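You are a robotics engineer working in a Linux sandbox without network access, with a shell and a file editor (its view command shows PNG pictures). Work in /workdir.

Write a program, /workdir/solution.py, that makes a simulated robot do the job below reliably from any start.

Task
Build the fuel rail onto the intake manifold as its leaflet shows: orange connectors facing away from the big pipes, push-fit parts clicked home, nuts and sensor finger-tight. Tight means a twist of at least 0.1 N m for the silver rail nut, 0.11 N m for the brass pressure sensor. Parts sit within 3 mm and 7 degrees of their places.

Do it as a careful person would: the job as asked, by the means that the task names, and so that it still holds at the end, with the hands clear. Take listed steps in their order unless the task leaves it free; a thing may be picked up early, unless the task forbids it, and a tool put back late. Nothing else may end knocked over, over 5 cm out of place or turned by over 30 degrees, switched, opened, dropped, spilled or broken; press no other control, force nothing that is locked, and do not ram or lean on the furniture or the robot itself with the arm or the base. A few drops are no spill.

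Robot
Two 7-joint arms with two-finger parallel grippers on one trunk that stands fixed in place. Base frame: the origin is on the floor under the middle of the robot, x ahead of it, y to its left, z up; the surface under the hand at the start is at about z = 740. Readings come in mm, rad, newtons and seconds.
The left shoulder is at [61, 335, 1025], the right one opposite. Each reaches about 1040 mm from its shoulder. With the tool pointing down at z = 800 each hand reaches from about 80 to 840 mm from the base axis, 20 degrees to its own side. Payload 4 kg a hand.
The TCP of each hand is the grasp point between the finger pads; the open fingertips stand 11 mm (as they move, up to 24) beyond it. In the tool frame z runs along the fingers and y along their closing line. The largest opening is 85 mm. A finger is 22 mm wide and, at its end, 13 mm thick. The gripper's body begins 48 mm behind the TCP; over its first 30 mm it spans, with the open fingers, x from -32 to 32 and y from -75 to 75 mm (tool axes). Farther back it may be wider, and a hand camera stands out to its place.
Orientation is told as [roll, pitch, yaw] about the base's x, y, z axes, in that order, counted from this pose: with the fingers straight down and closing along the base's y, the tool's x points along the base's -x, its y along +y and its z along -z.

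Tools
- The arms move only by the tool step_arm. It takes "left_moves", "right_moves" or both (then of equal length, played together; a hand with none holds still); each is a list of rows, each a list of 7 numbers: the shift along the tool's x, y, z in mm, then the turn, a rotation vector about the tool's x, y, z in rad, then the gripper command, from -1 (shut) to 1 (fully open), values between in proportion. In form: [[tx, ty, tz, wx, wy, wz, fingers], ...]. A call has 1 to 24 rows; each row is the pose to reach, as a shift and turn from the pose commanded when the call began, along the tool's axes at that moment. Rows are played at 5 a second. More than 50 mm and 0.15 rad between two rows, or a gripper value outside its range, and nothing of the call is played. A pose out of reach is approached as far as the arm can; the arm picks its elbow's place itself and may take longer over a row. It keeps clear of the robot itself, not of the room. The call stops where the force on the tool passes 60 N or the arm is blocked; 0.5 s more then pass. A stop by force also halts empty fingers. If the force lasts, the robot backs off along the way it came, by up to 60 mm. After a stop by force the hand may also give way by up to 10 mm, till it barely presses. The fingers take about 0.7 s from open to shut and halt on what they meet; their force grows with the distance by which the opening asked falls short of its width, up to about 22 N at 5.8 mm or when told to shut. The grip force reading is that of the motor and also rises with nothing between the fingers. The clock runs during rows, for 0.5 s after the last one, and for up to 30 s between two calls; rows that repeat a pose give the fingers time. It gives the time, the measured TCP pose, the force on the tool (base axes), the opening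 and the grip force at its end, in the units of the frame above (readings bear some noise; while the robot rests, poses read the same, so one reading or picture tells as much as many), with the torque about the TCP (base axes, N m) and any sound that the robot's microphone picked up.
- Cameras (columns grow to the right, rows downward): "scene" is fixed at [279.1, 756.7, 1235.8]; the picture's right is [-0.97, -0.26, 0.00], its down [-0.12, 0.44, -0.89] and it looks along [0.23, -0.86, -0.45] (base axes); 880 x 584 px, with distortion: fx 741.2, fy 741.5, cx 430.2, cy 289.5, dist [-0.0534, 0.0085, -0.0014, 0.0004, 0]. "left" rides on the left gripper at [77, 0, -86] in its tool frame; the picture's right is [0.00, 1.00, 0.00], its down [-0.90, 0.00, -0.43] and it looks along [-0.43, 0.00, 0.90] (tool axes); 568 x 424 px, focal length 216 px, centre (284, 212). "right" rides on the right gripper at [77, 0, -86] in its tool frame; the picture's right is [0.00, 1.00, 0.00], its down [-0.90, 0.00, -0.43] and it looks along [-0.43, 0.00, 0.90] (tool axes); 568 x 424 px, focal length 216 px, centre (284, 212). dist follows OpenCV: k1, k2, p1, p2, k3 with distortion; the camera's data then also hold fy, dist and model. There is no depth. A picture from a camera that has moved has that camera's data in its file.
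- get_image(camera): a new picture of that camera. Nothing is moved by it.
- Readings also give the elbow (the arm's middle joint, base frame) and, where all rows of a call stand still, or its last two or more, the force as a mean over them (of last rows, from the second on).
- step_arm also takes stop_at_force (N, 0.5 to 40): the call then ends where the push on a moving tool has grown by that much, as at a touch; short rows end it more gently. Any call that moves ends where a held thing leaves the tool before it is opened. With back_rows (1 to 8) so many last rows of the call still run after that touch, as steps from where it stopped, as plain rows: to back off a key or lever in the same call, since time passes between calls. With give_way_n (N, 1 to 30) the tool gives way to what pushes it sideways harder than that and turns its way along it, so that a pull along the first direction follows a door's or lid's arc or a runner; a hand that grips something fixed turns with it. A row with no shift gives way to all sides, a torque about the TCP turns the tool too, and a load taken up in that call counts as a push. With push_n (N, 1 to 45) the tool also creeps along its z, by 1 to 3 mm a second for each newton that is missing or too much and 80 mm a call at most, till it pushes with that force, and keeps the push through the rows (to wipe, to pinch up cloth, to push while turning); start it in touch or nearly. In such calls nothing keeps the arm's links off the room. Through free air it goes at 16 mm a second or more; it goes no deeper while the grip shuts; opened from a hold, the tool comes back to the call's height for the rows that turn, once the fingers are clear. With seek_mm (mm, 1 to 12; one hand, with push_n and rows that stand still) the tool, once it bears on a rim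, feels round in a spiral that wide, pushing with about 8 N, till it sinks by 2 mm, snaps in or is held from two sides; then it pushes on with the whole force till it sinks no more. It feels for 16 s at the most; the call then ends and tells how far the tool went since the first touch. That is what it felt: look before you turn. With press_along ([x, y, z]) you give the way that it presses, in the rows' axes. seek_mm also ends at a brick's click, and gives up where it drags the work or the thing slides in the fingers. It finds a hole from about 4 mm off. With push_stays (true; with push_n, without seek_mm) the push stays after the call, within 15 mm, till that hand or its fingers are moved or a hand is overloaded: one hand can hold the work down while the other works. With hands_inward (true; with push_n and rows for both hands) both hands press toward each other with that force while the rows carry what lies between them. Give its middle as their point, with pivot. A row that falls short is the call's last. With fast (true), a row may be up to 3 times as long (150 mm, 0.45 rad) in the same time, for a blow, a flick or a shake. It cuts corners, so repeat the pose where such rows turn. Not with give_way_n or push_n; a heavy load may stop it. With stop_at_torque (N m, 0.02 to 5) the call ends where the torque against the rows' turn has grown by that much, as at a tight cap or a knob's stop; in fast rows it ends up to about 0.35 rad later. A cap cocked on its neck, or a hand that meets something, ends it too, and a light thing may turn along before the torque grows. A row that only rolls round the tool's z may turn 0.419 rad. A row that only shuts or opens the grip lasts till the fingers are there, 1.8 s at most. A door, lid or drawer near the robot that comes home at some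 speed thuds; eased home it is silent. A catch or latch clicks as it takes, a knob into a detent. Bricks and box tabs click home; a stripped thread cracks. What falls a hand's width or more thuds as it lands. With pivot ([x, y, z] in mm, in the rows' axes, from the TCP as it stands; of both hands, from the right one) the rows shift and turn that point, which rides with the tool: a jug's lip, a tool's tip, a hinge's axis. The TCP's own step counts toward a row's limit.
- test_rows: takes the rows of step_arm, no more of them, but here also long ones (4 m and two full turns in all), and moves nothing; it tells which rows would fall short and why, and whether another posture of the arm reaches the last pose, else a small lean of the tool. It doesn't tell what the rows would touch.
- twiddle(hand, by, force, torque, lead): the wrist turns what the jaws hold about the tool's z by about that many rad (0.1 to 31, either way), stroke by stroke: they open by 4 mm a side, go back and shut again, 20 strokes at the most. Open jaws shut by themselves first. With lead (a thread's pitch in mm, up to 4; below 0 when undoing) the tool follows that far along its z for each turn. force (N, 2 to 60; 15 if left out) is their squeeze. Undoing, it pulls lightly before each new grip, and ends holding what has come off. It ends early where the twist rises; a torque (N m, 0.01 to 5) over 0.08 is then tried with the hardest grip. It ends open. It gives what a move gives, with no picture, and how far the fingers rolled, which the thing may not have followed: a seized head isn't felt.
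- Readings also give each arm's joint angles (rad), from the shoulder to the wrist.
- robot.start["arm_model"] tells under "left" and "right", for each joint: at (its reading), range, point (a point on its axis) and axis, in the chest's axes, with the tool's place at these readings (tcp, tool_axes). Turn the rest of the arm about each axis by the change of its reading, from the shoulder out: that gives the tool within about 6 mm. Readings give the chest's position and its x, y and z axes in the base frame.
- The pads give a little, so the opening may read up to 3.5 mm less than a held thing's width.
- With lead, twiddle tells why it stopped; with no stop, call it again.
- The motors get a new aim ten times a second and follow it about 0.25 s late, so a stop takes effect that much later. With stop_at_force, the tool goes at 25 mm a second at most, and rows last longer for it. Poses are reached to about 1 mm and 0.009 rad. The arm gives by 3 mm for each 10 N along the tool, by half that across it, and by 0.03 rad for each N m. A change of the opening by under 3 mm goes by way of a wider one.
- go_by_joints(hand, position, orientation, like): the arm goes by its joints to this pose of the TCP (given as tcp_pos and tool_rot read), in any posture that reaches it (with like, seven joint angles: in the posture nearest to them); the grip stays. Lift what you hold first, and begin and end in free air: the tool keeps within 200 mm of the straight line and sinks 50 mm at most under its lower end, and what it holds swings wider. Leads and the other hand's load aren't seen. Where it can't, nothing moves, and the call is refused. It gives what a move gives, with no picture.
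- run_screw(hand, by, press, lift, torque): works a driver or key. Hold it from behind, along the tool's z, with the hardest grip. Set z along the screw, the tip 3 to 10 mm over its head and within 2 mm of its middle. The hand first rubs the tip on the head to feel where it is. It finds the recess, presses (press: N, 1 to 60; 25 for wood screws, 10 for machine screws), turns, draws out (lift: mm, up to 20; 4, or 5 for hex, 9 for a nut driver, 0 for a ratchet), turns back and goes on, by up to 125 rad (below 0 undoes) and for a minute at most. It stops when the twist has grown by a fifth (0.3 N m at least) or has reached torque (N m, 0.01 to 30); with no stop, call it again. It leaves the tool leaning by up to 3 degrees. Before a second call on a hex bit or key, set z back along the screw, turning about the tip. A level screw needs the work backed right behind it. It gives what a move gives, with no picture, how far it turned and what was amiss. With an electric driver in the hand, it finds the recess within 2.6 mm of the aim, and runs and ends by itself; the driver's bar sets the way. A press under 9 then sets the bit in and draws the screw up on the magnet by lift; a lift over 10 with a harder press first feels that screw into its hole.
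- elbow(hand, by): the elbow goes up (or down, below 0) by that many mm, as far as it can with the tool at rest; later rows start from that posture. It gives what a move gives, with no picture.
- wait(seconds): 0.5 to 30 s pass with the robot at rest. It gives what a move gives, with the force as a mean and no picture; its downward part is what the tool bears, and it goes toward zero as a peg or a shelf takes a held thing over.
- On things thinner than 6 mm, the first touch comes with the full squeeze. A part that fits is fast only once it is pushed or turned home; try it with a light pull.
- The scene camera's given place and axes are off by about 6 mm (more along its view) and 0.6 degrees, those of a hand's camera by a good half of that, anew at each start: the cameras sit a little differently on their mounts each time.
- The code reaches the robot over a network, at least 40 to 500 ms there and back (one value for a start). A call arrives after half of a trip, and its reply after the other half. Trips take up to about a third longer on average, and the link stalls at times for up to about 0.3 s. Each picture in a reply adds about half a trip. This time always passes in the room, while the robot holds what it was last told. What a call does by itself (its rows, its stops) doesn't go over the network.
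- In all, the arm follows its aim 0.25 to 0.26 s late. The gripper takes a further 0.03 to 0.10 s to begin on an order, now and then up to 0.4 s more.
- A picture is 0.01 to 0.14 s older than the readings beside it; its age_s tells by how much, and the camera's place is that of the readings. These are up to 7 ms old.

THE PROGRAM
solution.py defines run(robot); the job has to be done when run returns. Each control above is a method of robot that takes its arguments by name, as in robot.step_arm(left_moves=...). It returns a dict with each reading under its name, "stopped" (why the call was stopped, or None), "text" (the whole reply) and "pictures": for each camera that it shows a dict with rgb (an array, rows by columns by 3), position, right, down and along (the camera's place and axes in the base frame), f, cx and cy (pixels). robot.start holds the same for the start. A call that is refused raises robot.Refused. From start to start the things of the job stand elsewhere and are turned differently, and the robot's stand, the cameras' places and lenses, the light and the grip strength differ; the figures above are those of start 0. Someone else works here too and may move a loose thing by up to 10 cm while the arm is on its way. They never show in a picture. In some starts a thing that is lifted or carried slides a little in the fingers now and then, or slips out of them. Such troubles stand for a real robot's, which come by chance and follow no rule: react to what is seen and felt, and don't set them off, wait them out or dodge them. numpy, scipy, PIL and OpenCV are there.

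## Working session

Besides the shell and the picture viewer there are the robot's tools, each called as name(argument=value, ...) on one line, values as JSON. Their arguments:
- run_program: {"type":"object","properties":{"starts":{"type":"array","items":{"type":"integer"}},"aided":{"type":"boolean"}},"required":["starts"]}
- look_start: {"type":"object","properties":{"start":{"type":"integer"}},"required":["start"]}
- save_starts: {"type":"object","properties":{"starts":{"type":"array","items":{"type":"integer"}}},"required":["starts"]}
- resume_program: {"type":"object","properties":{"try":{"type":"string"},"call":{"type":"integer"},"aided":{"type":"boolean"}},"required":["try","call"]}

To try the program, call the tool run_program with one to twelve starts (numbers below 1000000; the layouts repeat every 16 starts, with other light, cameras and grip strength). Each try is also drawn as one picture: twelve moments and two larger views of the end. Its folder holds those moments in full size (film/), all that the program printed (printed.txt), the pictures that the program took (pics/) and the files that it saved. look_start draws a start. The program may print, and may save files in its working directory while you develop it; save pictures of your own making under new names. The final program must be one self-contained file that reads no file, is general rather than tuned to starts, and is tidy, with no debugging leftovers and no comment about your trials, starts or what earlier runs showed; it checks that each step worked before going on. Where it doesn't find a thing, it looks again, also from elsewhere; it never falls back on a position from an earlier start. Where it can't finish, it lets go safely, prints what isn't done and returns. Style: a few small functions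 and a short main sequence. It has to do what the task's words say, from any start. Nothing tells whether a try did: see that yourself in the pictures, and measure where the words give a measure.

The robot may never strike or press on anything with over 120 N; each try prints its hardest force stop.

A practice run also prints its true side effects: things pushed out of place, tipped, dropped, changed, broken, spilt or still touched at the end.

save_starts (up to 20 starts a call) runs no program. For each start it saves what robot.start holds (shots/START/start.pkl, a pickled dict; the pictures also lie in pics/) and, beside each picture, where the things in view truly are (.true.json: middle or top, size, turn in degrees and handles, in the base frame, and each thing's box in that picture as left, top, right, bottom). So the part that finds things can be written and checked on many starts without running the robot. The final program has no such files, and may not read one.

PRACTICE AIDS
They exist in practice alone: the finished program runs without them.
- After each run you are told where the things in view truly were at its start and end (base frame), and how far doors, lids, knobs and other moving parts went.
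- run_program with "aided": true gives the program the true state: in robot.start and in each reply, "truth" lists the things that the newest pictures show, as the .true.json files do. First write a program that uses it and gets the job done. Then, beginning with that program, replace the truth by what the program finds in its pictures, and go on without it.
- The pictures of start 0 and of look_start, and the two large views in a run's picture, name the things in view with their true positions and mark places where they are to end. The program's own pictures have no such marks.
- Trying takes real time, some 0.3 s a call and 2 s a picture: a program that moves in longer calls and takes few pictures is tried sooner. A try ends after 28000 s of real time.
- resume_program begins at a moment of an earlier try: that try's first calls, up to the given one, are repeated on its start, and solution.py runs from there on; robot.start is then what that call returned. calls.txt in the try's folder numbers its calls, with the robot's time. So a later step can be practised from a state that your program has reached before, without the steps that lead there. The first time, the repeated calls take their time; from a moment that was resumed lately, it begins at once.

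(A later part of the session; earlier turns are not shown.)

```bash
cd /workdir; ls; cat dev/x_drop.py
```

```text
dev
dump.py
final.sh
lg.sh
mk.sh
mon.txt
pics
runs
shots
show.py
sm.sh
solution.py
src
src_v1
src_v2
src_v3
src_v4
src_v5
src_v5a
src_v6
src_v7
src_v8
src_v9a
start0

# practice only: let things fall on purpose, to test the finding and the recovery
ARMED=[None]; TRUTH={}; NOW=[0]; RNG=[None]
_play,_note,_look,_survey=Arm.play,Arm.note,Arm.look,Bench.survey
def fall(self,poses,k):
    ARMED[0]=None; wide=self.width+8
    rows=[[*map(float,(*s[:3,3],*rotvec(s),(wide if i>=k else 0)/42.5-1))] for i,s in enumerate(inv(self.aim)@p for p in poses[:k+2])]
    self.opening=wide; self.note(self.call(self.robot.step_arm,**{f'{self.side}_moves':rows}))
    log('DROPPED',pstr(poses[k])); raise Trouble('let fall on purpose')
def play(self,poses,**options):
    if ARMED[0] is not None and self.is_holding() and not options and len(poses)>1:
        if ARMED[0]<len(poses): fall(self,poses,ARMED[0])
        ARMED[0]-=len(poses)
    return _play(self,poses,**options)
def note(self,reply,aim=None):
    NOW[0]=reply['t']; return _note(self,reply,aim)
def look(self):
    if ARMED[0] is not None and self.is_holding(): fall(self,[self.aim]*2,0)
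    get=self.robot.get_image; reply=get(camera=self.side)
    for t in reply.get('truth') or (): TRUTH[(t['name'],*np.round(np.array(t['centre'])/3))]=t
    picture,self.heard=reply['pictures'][self.side],self.heard+str(reply.get('heard'))
    log_view(self,picture)
    return View(picture,self.mount,placed(hand_model(self.width),self.pose))
NAMES={'fuel rail':'rail','injector grommet':'grommet','rail spacer':'spacer','brass pressure sensor':'sensor','red pulse damper':'damper','fuel injector':'injector','silver rail nut':'nut','yellow dust cap':'cap'}
def survey(self,offset=0):
    TRUTH.clear(); before=list(self.loose); _survey(self,offset)
    truth=[(NAMES[t['name']],t['centre'],t['tilt']) for t in TRUTH.values() if t['name'] in NAMES]
    known=self.loose+[Thing(k,self.manifold@p) for k,p in self.fitted]
    mid=lambda t:(lambda p:(p.min(0)+p.max(0))/2)(apply(t.pose,body(t.kind)))
    for k,c,tl in truth:
        if all(t.kind!=k or norm(mid(t)-c)>(12 if k in KEYED else 6) for t in known): log('MISSED',k,c,tl,apply(inv(self.pose),c).round())
    for t in self.loose:
        if t.kind not in('nut','cap') and all(t.kind!=k or norm(mid(t)-c)>12 for k,c,_ in truth): log('FALSE',t.kind,pstr(t.pose))
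    pickle.dump(dict(pose=self.pose,man=self.manifold,loose=[tuple(t) for t in self.loose],before=[tuple(t) for t in before],fitted=[tuple(t) for t in self.fitted],truth=truth),open('s%04d.pkl'%(CALLS[0]-2),'wb'))
Arm.play,Arm.note,Arm.look,Bench.survey=play,note,look,survey
def one_move(bench,thing):
    moves=route(bench,thing)
    if moves:
        thing=bench.examine(thing,moves[0].arm,heading(thing.pose@moves[0].hold)); moves=route(bench,thing)
    if (not moves or moves[0].tightness>0.5) and any(set_aside(bench,o) for o in blockers(bench,thing)): return
    if not moves: log('NOWAY',thing.kind,pstr(inv(bench.pose)@thing.pose)); STUCK.append(middle(*thing)); return
    transfer(bench,thing,moves[0],put_down if moves[1:] or is_toppled(thing) else install)
    if is_toppled(Thing(thing.kind,moves[0].goal)): bench.survey()
STUCK=[]
def drops(robot):
    rng=np.random.default_rng(int(abs(robot.start['left_tcp_pos'][0]*1000+robot.start['right_tcp_pos'][1]*10)))
    bench=Bench(robot); bench.calibrate(); repeat(bench,Bench.survey); fresh=[]; rights=0
    while NOW[0]<1450:
        ok=[t for t in bench.loose if all(norm(middle(*t)-s)>8 for s in STUCK)]
        rails=[t for t in ok if t.kind=='rail']; small=[t for t in ok if t.kind!='rail']
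        hard=[t for t in fresh if any(t is o for o in ok) and t.kind!='rail' and clearance(middle(*t),bench.solids(*bench.loose))<22]
        if rails and is_toppled(rails[0]) and rights<5: thing=rails[0]; ARMED[0]=None; rights+=1
        else:
            if hard: thing=hard[0]
            elif rails and not is_toppled(rails[0]) and rng.random()<.33: thing=rails[0]; rights=0
            else: thing=small[rng.integers(len(small))]
            ARMED[0]=int(rng.integers(0,26))
        log('CYCLE',thing.kind,pstr(inv(bench.pose)@thing.pose),ARMED[0],'hard' if hard else ''); fresh=[]; old=list(bench.loose)
        try: one_move(bench,thing)
        except Trouble as trouble:
            log('TROUBLE',trouble); ARMED[0]=None
            if 'purpose' in str(trouble): bench.failed_grasps=[]
            for k in (1,-1):
                try: free_hands(bench); bench.survey(25*k*(-1)**rng.integers(2)); break
                except Trouble as trouble: log('TROUBLE',trouble)
            fresh=[t for t in bench.loose if all(o.kind!=t.kind or norm(middle(*o)-middle(*t))>10 for o in old)]
            for t in fresh: log('LANDED',t.kind,pstr(inv(bench.pose)@t.pose),'roll %.0f'%np.degrees(np.arctan2(t.pose[2,1],t.pose[2,2])))
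            log('WANTED',{k:bench.wanted(k) for k in STEPS if bench.wanted(k)})
    for arm in bench.arms:
        with suppress(Trouble): bench.travel(arm,arm.home)
def run(robot):
    try: drops(robot)
    except Exception:
        import traceback; log('CRASH',traceback.format_exc())
```

```bash
cd /workdir; cat src/a_geometry.py src/b_models.py src/c_vision.py
```

```text
"""Builds the fuel rail onto the intake manifold, as its leaflet shows.

Lengths are in mm, angles in rad, and a pose is a 4 x 4 matrix in the base frame. Every thing is a
list of rods and boxes, which serves to find it in the hand cameras and to keep the hands off it.
"""
from collections import namedtuple
from contextlib import suppress
from functools import cache
from itertools import product

import cv2
import numpy as np
from numpy import pi
from numpy.linalg import inv, norm
from scipy.optimize import least_squares
from scipy.spatial.transform import Rotation


class Trouble(Exception):
    """A step did not work out."""


class OutOfReach(Trouble):
    """An arm fell short of its goal."""


# ---------------------------------------------------------------- poses and solids

Piece = namedtuple("Piece", "pose half is_round bore colour has_edges", defaults=[True])


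def frame(at=(0, 0, 0), turn=(0, 0, 0)):
    pose = np.eye(4)
    pose[:3, :3], pose[:3, 3] = Rotation.from_rotvec(turn).as_matrix(), at
    return pose


def frames(axes, angles):
    """Poses at the origin, one for each row of Euler angles."""
    poses = np.tile(np.eye(4), (len(angles), 1, 1))
    poses[:, :3, :3] = Rotation.from_euler(axes, angles).as_matrix()
    return poses


def apply(pose, points):
    return np.asarray(points, float) @ pose[:3, :3].T + pose[:3, 3]


def raised(pose, by):
    return frame((0, 0, by)) @ pose


def rotvec(pose):
    return Rotation.from_matrix(pose[:3, :3]).as_rotvec()


def apart(first, second):
    return norm(first[:3, 3] - second[:3, 3])


def tilt(pose):
    return np.arccos(np.clip(pose[..., 2, 2], -1, 1))


def wrap(angle):
    return (angle + pi) % (2 * pi) - pi


def rod(colour, radius, low, high, x=0, y=0, bore=0):
    half = np.array([radius, radius, (high - low) / 2])
    return Piece(frame((x, y, (low + high) / 2)), half, True, bore, colour)


def box(colour, at, size, turn=(0, 0, 0)):
    return Piece(frame(at, turn), np.array(size) / 2, False, 0, colour)


def block(x0, x1, y0, y1, top):
    return box("", ((x0 + x1) / 2, (y0 + y1) / 2, top / 2), (x1 - x0, y1 - y0, top))


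def placed(model, pose):
    return [piece._replace(pose=pose @ piece.pose) for piece in model]


def distances(points, pieces):
    """How far each piece is from each point; below 0 where the point is inside."""
    poses, half, is_round = (np.array([piece[k] for piece in pieces]) for k in range(3))
    local = (np.reshape(points, (1, -1, 3)) - poses[:, None, :3, 3]) @ poses[:, :3, :3]
    x, y, z = (abs(local[..., k]) - half[:, k, None] for k in range(3))
    x[is_round], y[is_round] = np.hypot(local[is_round, :, 0], local[is_round, :, 1]) - half[is_round, :1], -1e3
    return np.sqrt(x.clip(0) ** 2 + y.clip(0) ** 2 + z.clip(0) ** 2) + np.maximum(np.maximum(x, y), z).clip(None, 0)


def near(points, pieces, reach):
    """The pieces within reach of any of the points."""
    return [piece for piece, gap in zip(pieces, distances(points, pieces).min(1)) if gap < reach] if pieces else []


def clearance(points, pieces):
    """The least distance between the points and the pieces, or 30 if it is more."""
    return distances(points, pieces).min(initial=30) if pieces else 30


def corners(piece):
    return apply(piece.pose, np.array(list(product((-1, 1), repeat=3))) * piece.half)


def crossing(starts, rays, piece):
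    """At what multiples of the rays they enter and leave the piece."""
    start, ray, half = apply(inv(piece.pose), starts), rays @ piece.pose[:3, :3] + 1e-9, piece.half - 0.15
    ends = np.stack([(-half - start) / ray, (half - start) / ray])
    enter, leave = ends.min(0).max(-1), ends.max(0).min(-1)
    if piece.is_round:
        span = (ray[..., :2] ** 2).sum(-1)
        nearest = -(start * ray)[..., :2].sum(-1) / span
        chord = np.sqrt((nearest ** 2 - ((start[..., :2] ** 2).sum(-1) - half[0] ** 2) / span).clip(0))
        enter, leave = np.maximum(enter, nearest - chord), np.minimum(leave, nearest + chord)
    return enter, leave


def hidden(points, eye, pieces):
    """Which points have a piece between them and the eye."""
    hit = np.zeros(len(points), bool)
    for piece in pieces:
        enter, leave = crossing(points, eye - points, piece)
        hit |= np.maximum(enter, 0) < np.minimum(leave, 1)
    return hit


class Relief:
    """How high the solids stand over each mm of the bench, once grown by each of some margins."""

    def __init__(self, solids, level, margins):
        self.corner, self.size = np.array([50, -700]), np.array([900, 1400])
        heights = np.zeros(self.size, np.float32)
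        for piece in solids:
            cells = (corners(piece)[:, :2] - self.corner).round().astype(int).clip(0, self.size - 1)
            (x0, y0), (x1, y1) = cells.min(0), cells.max(0)
            feet = np.mgrid[x0:x1 + 1, y0:y1 + 1, :1].reshape(3, -1).T + (*self.corner, 0)
            enter, leave = crossing(feet, np.array([0, 0, 1]), piece)
            patch = heights[x0:x1 + 1, y0:y1 + 1]
            patch[:] = np.maximum(patch, (leave * (enter < leave)).reshape(patch.shape))
        discs = (np.uint8(np.hypot(*np.mgrid[-r:r + 1, -r:r + 1]) < r + 0.4) for r in margins)
        grown = [cv2.dilate(heights, disc).ravel() + r for disc, r in zip(discs, margins)]
        self.heights = np.maximum(grown, np.float32(level + 0.7))

    def lack(self, points):
        """For each margin, how far each point would have to rise to keep it."""
        x, y = ((points[:, k] - (self.corner[k] - 0.5)).astype(int) for k in (0, 1))
        return self.heights.take(x * self.size[1] + y, 1, mode="clip") - points[:, 2]


def skin(pieces, gap):
    """Points all over the pieces, about `gap` apart; each with its normal and its piece's number."""
    def spread(low, high):
        return np.linspace(low, high, int((high - low) / gap) + 2)

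    found = []
    for number, piece in enumerate(pieces):
        x, y, z = piece.half
        if piece.is_round:
            circles = [(x, h, 0) for h in spread(-z, z)]
            circles += [(r, s * z, s) for r in spread(piece.bore, x)[:-1] for s in (-1, 1)]
            faces = [(r * np.cos(a), r * np.sin(a), h, np.cos(a) * (not s), np.sin(a) * (not s), s)
                     for r, h, s in circles for a in spread(-pi * r, pi * r)[1:] / max(r, 1)]
        else:
            faces = [(*point, *(np.eye(3)[k] * np.sign(point[k])))
                     for point in product(spread(-x, x), spread(-y, y), spread(-z, z))
                     for k in range(3) if abs(point[k]) == piece.half[k]]
        faces = np.array(faces)
        found.append(np.c_[apply(piece.pose, faces[:, :3]), faces[:, 3:] @ piece.pose[:3, :3].T, [number] * len(faces)])
    found = np.vstack(found)
    return found[distances(found[:, :3], pieces).min(0) > -0.1]


def line(start, end):
    """Points along an edge, each with the edge's direction."""
    length = norm(end - start)
    count = int(np.clip(length / 2.3, 2, 40))
    points = start + np.outer((np.arange(count) + 0.5) / count, end - start)
    return np.c_[points, np.tile((end - start) / length, (count, 1))]


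def ring(radius, height):
    angle = np.linspace(0, 2 * pi, int(np.clip(radius * 4, 4, 36)), endpoint=False)
    c, s = np.cos(angle), np.sin(angle)
    return np.c_[radius * c, radius * s, height + 0 * c, -s, c, 0 * c]


def outline(piece, eye):
    """The edges of a piece as they would show from the eye."""
    radius, _, half = piece.half
    if piece.is_round:
        x, y, _ = apply(inv(piece.pose), eye)
        edges = [ring(r, z) for r in (radius, piece.bore) if r for z in (-half, half)]
        for angle in np.arctan2(y, x) + np.arccos(min(1, radius / np.hypot(x, y))) * np.array([-1, 1]):
            top = np.array([radius * np.cos(angle), radius * np.sin(angle), half])
            edges.append(line(top * [1, 1, -1], top))
    else:
        edges = [line(np.roll([-1, a, b], k) * piece.half, np.roll([1, a, b], k) * piece.half)
                 for k, a, b in product(range(3), (-1, 1), (-1, 1))]
    edges = np.vstack(edges)
    return np.c_[apply(piece.pose, edges[:, :3]), edges[:, 3:] @ piece.pose[:3, :3].T]


# ---------------------------------------------------------------- the things

# The manifold's and the rail's x runs along them, their y towards the big pipes.
BOSSES, STUDS, NIPPLES, PORTS, STUD_Y = (-144, -48, 48, 144), (-96, 96), (-152, 152), (-40, 35), 34
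MANIFOLD = [box("silver", (0, 26, 4), (368, 88, 8)),
            *(rod("silver", 14, 8, 28, x, bore=9.7) for x in BOSSES),
            *(rod("silver", 22, 8, 52, x, 42, bore=18) for x in BOSSES),
            *(rod("silver", 9.5, 8, 65, x, STUD_Y) for x in STUDS),
            *(rod("silver", 4, 65, 125, x, STUD_Y) for x in STUDS)]
RAIL = [*placed([rod("steel", 10, -167, 167)], frame(turn=(0, pi / 2, 0))),
        *(rod("steel", 10.7, -22, -6, x) for x in BOSSES),
        *(rod("steel", 10, 5, 20, x, bore=5.6) for x in PORTS),
        *(rod("steel", 3.9, 8, 30, x) for x in NIPPLES),
        *(box("steel", (x, 23, 8), (22, 46, 3.4)) for x in STUDS),
        *(rod("steel", 4.5, 9.5, 9.8, x, STUD_Y) for x in STUDS)]
# The rolls at which a toppled rail rests: on its tabs, upside down and on its back. Let go at one of
# the second set, it comes to rest upright or on its tabs.
TOPPLED_ROLLS, RIGHTING_ROLLS = (-0.63, -2.69, pi / 2), (0, 0.4, -0.63, -1, -1.35)
# The bench's frame lies on its top, under the rack, with x towards the wall.
RACK_HOLES, RACK_TOP = (-85.2, -25.3, 27.8, 77.8, 127.8, 177.8), 27
RACK = [rod("silver", 5.5, RACK_TOP - 0.1, RACK_TOP, 0, y) for y in RACK_HOLES]
# Rack, rail stand, ledge and leaflets; then the stations to the left and right, and their small kit.
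FIXTURES = [block(-14, 14, -111, 201, RACK_TOP), block(178, 202, -167, 173, 4),
            *(rod("", 6, 4, 24, 190, y) for y in (-141, 147)), *(rod("", 4, 4, 40, 210, y) for y in (-93, 99)),
            *(block(202, 218, y - 10, y + 10, 4) for y in (-93, 99)),
            block(285, 400, -700, 700, 81), box("", (420, 0, 220), (100, 1400, 400), (0, 0.4, 0)),
            block(-80, -49, 368, 600, 45), rod("", 55, 0, 55, 100, 450),
            block(88, 211, -280, -252, 35), rod("", 7, 35, 85, 110, -266), rod("", 10, 35, 132, 187, -266),
            block(66, 237, -520, -318, 10), block(78, 230, -500, -337, 79), block(137, 163, -337, -316, 36),
            block(100, 235, -480, -370, 210)]
KIT = [rod("", 23, 0, 14, 89, 305), rod("", 13, 0, 17, 0, 308), rod("", 6, 0, 20, -66, 308),
       *(rod("", 14, 0, 44, 2, y) for y in (-267, -320, -374)),
       *(rod("", 7, 0, 12, -74, y) for y in (-266, -312, -359))]
# The pale strips round the mat.
BORDERS = [block(-400, -115, -700, 700, 1), block(275, 285, -700, 700, 1),
           block(-115, 275, 212, 240, 1), block(-115, 275, -235, -210, 1)]

# A small part's z runs from its foot to its top, as it sits when fitted.
PARTS = {
    "spacer": [rod("brown", 9, 0, 40, bore=4.7)],
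    "grommet": [rod("black", 8.75, 0, 15, bore=5.3)],
    "injector": [box("orange", (0, -13.1, 49.8), (12.3, 17.4, 9.6), (-0.44, 0, 0)), rod("silver", 4.75, 0, 22),
                 rod("silver", 8.5, 22, 38), rod("black", 8.5, 38, 60), rod("black", 5, 60, 76),
                 rod("green", 6, 69.5, 72.5), box("black", (0, -21, 53.5), (9.4, 0.4, 6), (-0.44, 0, 0))],
    "nut": [rod("silver", 7, 2, 11, bore=4), rod("silver", 8.5, 0, 2)],
    "damper": [rod("red", 15, 12.5, 29), rod("red", 17, 20.5, 23.5), rod("silver", 4.7, 0, 9.3),
               rod("red", 9, 10, 32)._replace(has_edges=False), rod("red", 3, 9.3, 33)._replace(has_edges=False)],
    "sensor": [rod("brass", 12, 9, 20), rod("brass", 4.7, 0, 9), rod("black", 9, 20, 32),
               rod("black", 7, 32, 41, bore=5)],
    "cap": [rod("yellow", 8, 16, 18), rod("yellow", 6.5, 0, 16, bore=4)]}
MODELS = {"manifold": MANIFOLD, "rail": RAIL, **PARTS}
# The slants at which a part comes to rest, and the patches that give it away: colour, radius, height.
RESTS = {"spacer": (0, pi / 2), "grommet": (0, pi / 2), "injector": (0, pi / 2), "nut": (0, pi, 1.7),
         "damper": (0, pi, 1.4), "sensor": (0, pi, 1.75), "cap": (0, pi, 1.5)}
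PATCHES = {"spacer": [("brown", 9, 30), ("brown", 9, 12)], "grommet": [("black", 9, 10)], "nut": [("silver", 7, 8)],
           "injector": [("orange", 6, 11), ("orange", 6, 53)], "damper": [("red", 15, 20)],
           "sensor": [("brass", 11, 16), ("black", 8, 32)], "cap": [("yellow", 8, 12)]}
# Ranges of hue (degrees), saturation and value, once the picture is balanced on the blue mat.
COLOURS = {"brown": (5, 25, 0.35, 1, 25, 200), "red": (-12, 7, 0.38, 1, 60, 255),
           "orange": (14, 30, 0.45, 1, 95, 255), "brass": (35, 50, 0.32, 1, 40, 255),
           "yellow": (50, 66, 0.36, 1, 70, 255), "green": (125, 165, 0.4, 1, 40, 255),
           "black": (-180, 180, 0, 1, 0, 92), "silver": (-180, 180, 0, 0.17, 85, 255)}


def grip(height, width, depth=5, x=0, turn=(0, 0, 0), spins=()):
    """A round stretch for the pads: its frame, its width, and how far the tips reach past it."""
    return frame((x, 0, height), turn), width, depth, spins


def endwise(length):
    return grip(length / 2, length, turn=(pi / 2, 0, 0), spins=(0, pi))


# The best grips come first. Beyond the first FIRM ones, the part would swing if it were turned up.
FIRM = 3
GRIPS = {"spacer": [grip(28, 18), grip(18, 18), endwise(40)], "grommet": [grip(13.5, 18), grip(9, 18), endwise(15)],
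         "cap": [grip(16, 16), endwise(18)], "nut": [grip(8.5, 15), endwise(11)], "damper": [grip(21, 34), endwise(33)],
         "sensor": [grip(16, 25), grip(28, 18), endwise(41)],
         "injector": [grip(50, 17, spins=(-pi / 2, pi / 2)), grip(30, 17), endwise(76), grip(73, 12), grip(9, 10)],
         "rail": [grip(0, 20, 10, -2, (0, pi / 2, 0)), *(grip(16, 20, x=x) for x in PORTS)]}

# The leaflet's steps in order. For each kind: its seats on the manifold, how far above its seat it first
# meets its mate, below what height it has surely gone in, by how much it is lowered a row, and what holds it.
Step = namedtuple("Step", "seats entry inside pace fastening")
STEPS = {"spacer": Step([(x, STUD_Y, 65) for x in STUDS], 61, 4, 2.5, "weight"),
         "grommet": Step([(x, 0, 21) for x in BOSSES], 7, 3.7, 1.5, "weight"),
         "injector": Step([(x, 0, 14) for x in BOSSES], 22, 10, 1.5, "click"),
         "rail": Step([(0, 0, 100.5)], 21, 3, 0.8, "weight"),
         "nut": Step([(x, STUD_Y, 109.5) for x in STUDS], 17, 13, 1.5, "thread"),
         "damper": Step([(PORTS[0], 0, 111.5)], 9, 5, 1.5, "click"),
         "sensor": Step([(PORTS[1], 0, 111)], 10, 6.5, 1.5, "thread"),
         "cap": Step([(x, 0, 114.5) for x in NIPPLES], 17, 8, 1.5, "click")}
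KEYED, PITCH, TIGHT = ("injector", "rail"), 1.25, 0.18


@cache
def body(kind):
    """Points all over a thing, in its own frame."""
    return skin(MODELS[kind], 3 if kind in PARTS else 6)[:, :3]


def middle(kind, pose):
    return apply(pose, (0, 0, (body(kind)[:, 2].min() + body(kind)[:, 2].max()) / 2))


CAMERA = (77, 0, -86)


@cache
def hand_model(width):
    """The hand in its tool frame: pads, fingers, knuckles, outer links, the fingers' ribs, body, wrist and camera."""
    tip, side = fingertip(width), width / 2
    pair = [((0, side + 3.5, tip - 19), (22, 7, 38)), ((0, side + 6.5, tip - 24), (21, 13, 38)),
            ((0, side + 14, tip - 52), (38, 32, 30)), ((0, 52, -70), (34, 48, 72)),
            ((0, side + 16, 2.3 * tip - 56), (10, 10, 16)), ((0, side + 29, 2.3 * tip - 70), (10, 18, 20))]
    return [*(box("black", np.multiply(at, (1, s, 1)), size) for at, size in pair for s in (-1, 1)),
            box("black", (0, 0, -70), (60, 80, 50)), box("black", (-42, 0, -100), (26, 36, 44)),
            rod("black", 47, -340, -95), box("black", (72, 0, -147), (80, 48, 134)),
            box("black", (55, 0, -155), (60, 92, 34))]


def fingertip(width):
    """How far the fingertips stand beyond the TCP at this opening."""
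    return 24 - 0.93 * (57 - np.sqrt(57 ** 2 - (width / 2 - 5) ** 2))


# ---------------------------------------------------------------- pictures and edges

class View:
    """A hand camera's picture with the place it was taken from."""

    def __init__(self, picture, mount, hand):
        self.told = frame(picture["position"])
        self.told[:3, :3] = np.transpose([picture[key] for key in ("right", "down", "along")])
        self.focal, self.centre = picture["f"], np.array([picture["cx"], picture["cy"]]) - 0.5
        self.rgb, self.hand = picture["rgb"], hand
        self.toned = 16 * np.sqrt(self.rgb.astype(np.float32))
        self.colours = colour_shares(self.rgb)
        self.remount(mount)
        self.clear = np.zeros(self.rgb.shape[:2], np.uint8)
        self.clear[2:-50, 2:-2] = 1
        for piece in hand[:8]:
            pixels = self.project(corners(piece._replace(half=piece.half + 0.6)))
            cv2.fillConvexPoly(self.clear, cv2.convexHull(pixels.round().astype(np.int32)), 0)

    def remount(self, mount):
        self.pose = self.told @ mount
        self.eye = self.pose[:3, 3]

    def project(self, points):
        local = (points - self.eye.astype(points.dtype)) @ self.pose[:3, :3].astype(points.dtype)
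        return local[..., :2] / np.maximum(local[..., 2:], 5) * self.focal + self.centre.astype(points.dtype)


def colour_shares(rgb):
    """For each named colour, a picture of how well each pixel matches it, from 0 to 255."""
    pixels = rgb.astype(np.float32)
    red, green, blue = cv2.split(pixels)
    mat = pixels[(blue > 1.35 * red) & (blue > 1.12 * green) & (blue > 90)]
    if len(mat) > 2000:
        pixels *= np.float32([96, 122, 154] / np.median(mat, 0))
    hue, saturation, value = cv2.split(cv2.cvtColor(pixels, cv2.COLOR_RGB2HSV))
    value, shares = np.minimum(value, 255), {}
    for name, (h0, h1, s0, s1, v0, v1) in COLOURS.items():
        off = [(abs((hue - (h0 + h1) / 2 + 180) % 360 - 180) - (h1 - h0) / 2) / 6,
               (s0 - saturation) / 0.08, (saturation - s1) / 0.08, (v0 - value) / 25, (value - v1) / 25]
        shares[name] = (255 * np.clip(1 - np.max(off, 0), 0, 1)).astype(np.uint8)
    return shares


def sample(image, pixels):
    """The image's values at a two-dimensional array of pixels; 0 outside it."""
    return cv2.remap(image, pixels.astype(np.float32), None, cv2.INTER_LINEAR)


def match(view, edges, reach):
    """For each model edge point, the picture's edge within reach: pixel, normal and strength."""
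    pixel = view.project(edges[:, :3])
    along = view.project(edges[:, :3] + 0.1 * edges[:, 3:]) - pixel
    normal = along[:, ::-1] * [1, -1] / (norm(along, axis=1)[:, None] + 1e-9)
    steps = np.arange(-reach - 1, reach + 1.01, 0.5)
    profile = sample(view.toned, pixel[:, None] + steps[:, None] * normal[:, None])
    slope, steps = norm(profile[:, 2:] - profile[:, :-2], axis=2), steps[2:-2]
    left, middle, right = slope[:, :-2], slope[:, 1:-1], slope[:, 2:]
    peak = middle * (middle >= left) * (middle >= right)
    best = np.arange(len(pixel)), (np.sqrt(peak) * np.exp(-0.7 * (steps / reach) ** 2)).argmax(1)
    offset = steps[best[1]] + 0.25 * np.clip(((right - left) / (2 * middle - left - right + 1e-6))[best], -1, 1)
    return pixel + offset[:, None] * normal, normal, np.clip((peak[best] - 4) / 20, 0, 1)


def sightings(model, pose, views, reach, others=()):
    """Per view: the model's visible edge points, in its own frame, and their matches."""
    pieces, found = placed(model, pose), []
    for view in views:
        edges = np.vstack([outline(piece, view.eye) for piece in pieces if piece.has_edges])
        edges = edges[sample(view.clear, view.project(edges[None, :, :3]))[0] > 0]
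        edges = edges[~hidden(edges[:, :3], view.eye, [*pieces, *others])]
        if len(edges) > 5:
            found.append((view, apply(inv(pose), edges[:, :3]), *match(view, edges, reach)))
    return found


def misses(found, pose):
    """By how many pixels the model at this pose misses each matched edge."""
    return np.concatenate([((view.project(apply(pose, points)) - pixel) * normal).sum(1)
                           for view, points, pixel, normal, _ in found])


def refine(model, pose, views, doubt, about=None, others=(), reaches=(4, 3, 2, 1.5)):
    """Fits a pose to the pictures' edges; returns it with the share of edges that agree.

    `doubt` is how far it may be off, in shifts along and turns round the axes of the pose `about`."""
    def moved(x):
        return about @ frame(*np.reshape(x * doubt, (2, 3))) @ inv(about) @ pose

    x, about = np.zeros(6), pose if about is None else about
    for reach in reaches:
        found = sightings(model, moved(x), views, reach, others)
        if not found:
            return pose, 0
        strength, miss = np.concatenate([f[-1] for f in found]), misses(found, moved(x))
        slopes = np.transpose([misses(found, moved(x + e)) - miss for e in 1e-3 * np.eye(6)]) / 1e-3
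        step = np.zeros(6)
        for _ in range(8):
            weighted = slopes.T * strength / (1 + ((miss + slopes @ step) / (0.3 * reach)) ** 2)
            step = -np.linalg.solve(weighted @ slopes + np.eye(6), weighted @ miss + x)
        x = x + step
    return moved(x), strength @ (abs(miss + slopes @ step) < 0.8) / (len(miss) + 8)


# ---------------------------------------------------------------- things known by their holes

def floor_plan(bench, height):
    """A grid of points over the work top, 1 mm apart, at this height."""
    x, y = np.mgrid[-170:300, -400:400]
    return np.float32(np.dstack([x, y, np.full(x.shape, height)]) + bench[:3, 3])


def hole_map(views, plan, radius):
    """How much each point of the plan looks like a dark hole in a bright face."""
    total = count = 0
    for view in views:
        pixels = view.project(plan)
        light, seen = np.log(sample(view.toned.mean(2), pixels) + 10), sample(view.clear, pixels)
        for angle in np.arange(12) * pi / 6:
            outer, inner = (cv2.warpAffine(light, np.c_[np.eye(2), r * np.array([np.cos(angle), np.sin(angle)])],
                                           light.shape[::-1]) for r in (radius + 2, radius - 2))
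            total = total + np.clip((outer - inner) / 0.15, -1, 1) * seen / 12
        count = count + seen
    return cv2.GaussianBlur(total / np.maximum(count, 1).astype(np.float32), (0, 0), 1)


def peaks(heat, plan, least):
    """The points of the plan where the heat peaks, hottest first."""
    tops = (heat == cv2.dilate(heat, np.ones((9, 9)))) & (heat > least)
    return plan[tops][np.argsort(-heat[tops])].astype(float)


def find_by_holes(groups, views, bench, height, slack=3, yaws=np.arange(-pi, pi, 0.008)):
    """The level pose that best explains groups of holes, each (height, radius, places); and its score."""
    plan = floor_plan(bench, height)
    heats = [hole_map(views, floor_plan(bench, height + top), radius) for top, radius, _ in groups]
    turns = Rotation.from_euler("z", yaws[:, None]).as_matrix()[:, :2, :2]
    origins = np.vstack([peaks(heat, plan, 0.3)[:40, None, :2] - turns @ place
                         for heat, (_, _, places) in zip(heats, groups) for place in places])
    if not len(origins):
        return bench, 0
    score = np.mean([sample(cv2.dilate(heat, np.ones((slack, slack))) + 0.1 * heat,
                            (origins + turns @ place - plan[0, 0, :2])[..., ::-1])
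                     for heat, (_, _, places) in zip(heats, groups) for place in places], 0)
    best = np.unravel_index(score.argmax(), score.shape)
    return frame((*origins[best], plan[0, 0, 2]), (0, 0, yaws[best[1]])), score[best]


def calibrate(views, bench):
    """From views of the rack: the camera's true seat on its mount, the bench's pose, and the share of the
    holes' edges that agree."""
    def settle(x):
        for view in views:
            view.remount(frame(x[:3], x[3:6]))
        return bench @ frame(x[6:9], (0, 0, x[9]))

    plan, found = floor_plan(bench, RACK_TOP), []
    for view in views:
        spots = peaks(hole_map([view], plan, 5.5), plan, 0.55)
        for hole in np.array([(0, y, RACK_TOP) for y in RACK_HOLES]):
            gaps = norm(apply(bench, hole) - spots, axis=1)
            if gaps.min(initial=99) < 20:
                found.append((view, np.array([hole, hole]), view.project(spots[gaps.argmin()]), np.eye(2), np.ones(2)))
    x, doubt = np.zeros(10), np.array([4, 4, 6, 0.007, 0.007, 0.007, 20, 20, 3, 0.1])
    for scale, reach in ((5, 0), (1.5, 2.5), (0.7, 2), (0.7, 1.5), (0.7, 0)):
        if len(found) < 3:
            return np.eye(4), bench, 0
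        strength = np.concatenate([f[-1] for f in found])
        x = least_squares(lambda x: np.r_[strength * scale * np.arctan(misses(found, settle(x)) / scale), x / doubt], x,
                          x_scale=doubt).x
        found = sightings(RACK, settle(x), views, reach) if reach else found
    return frame(x[:3], x[3:6]), settle(x), strength @ (abs(misses(found, settle(x))) < 0.8) / len(strength)
```

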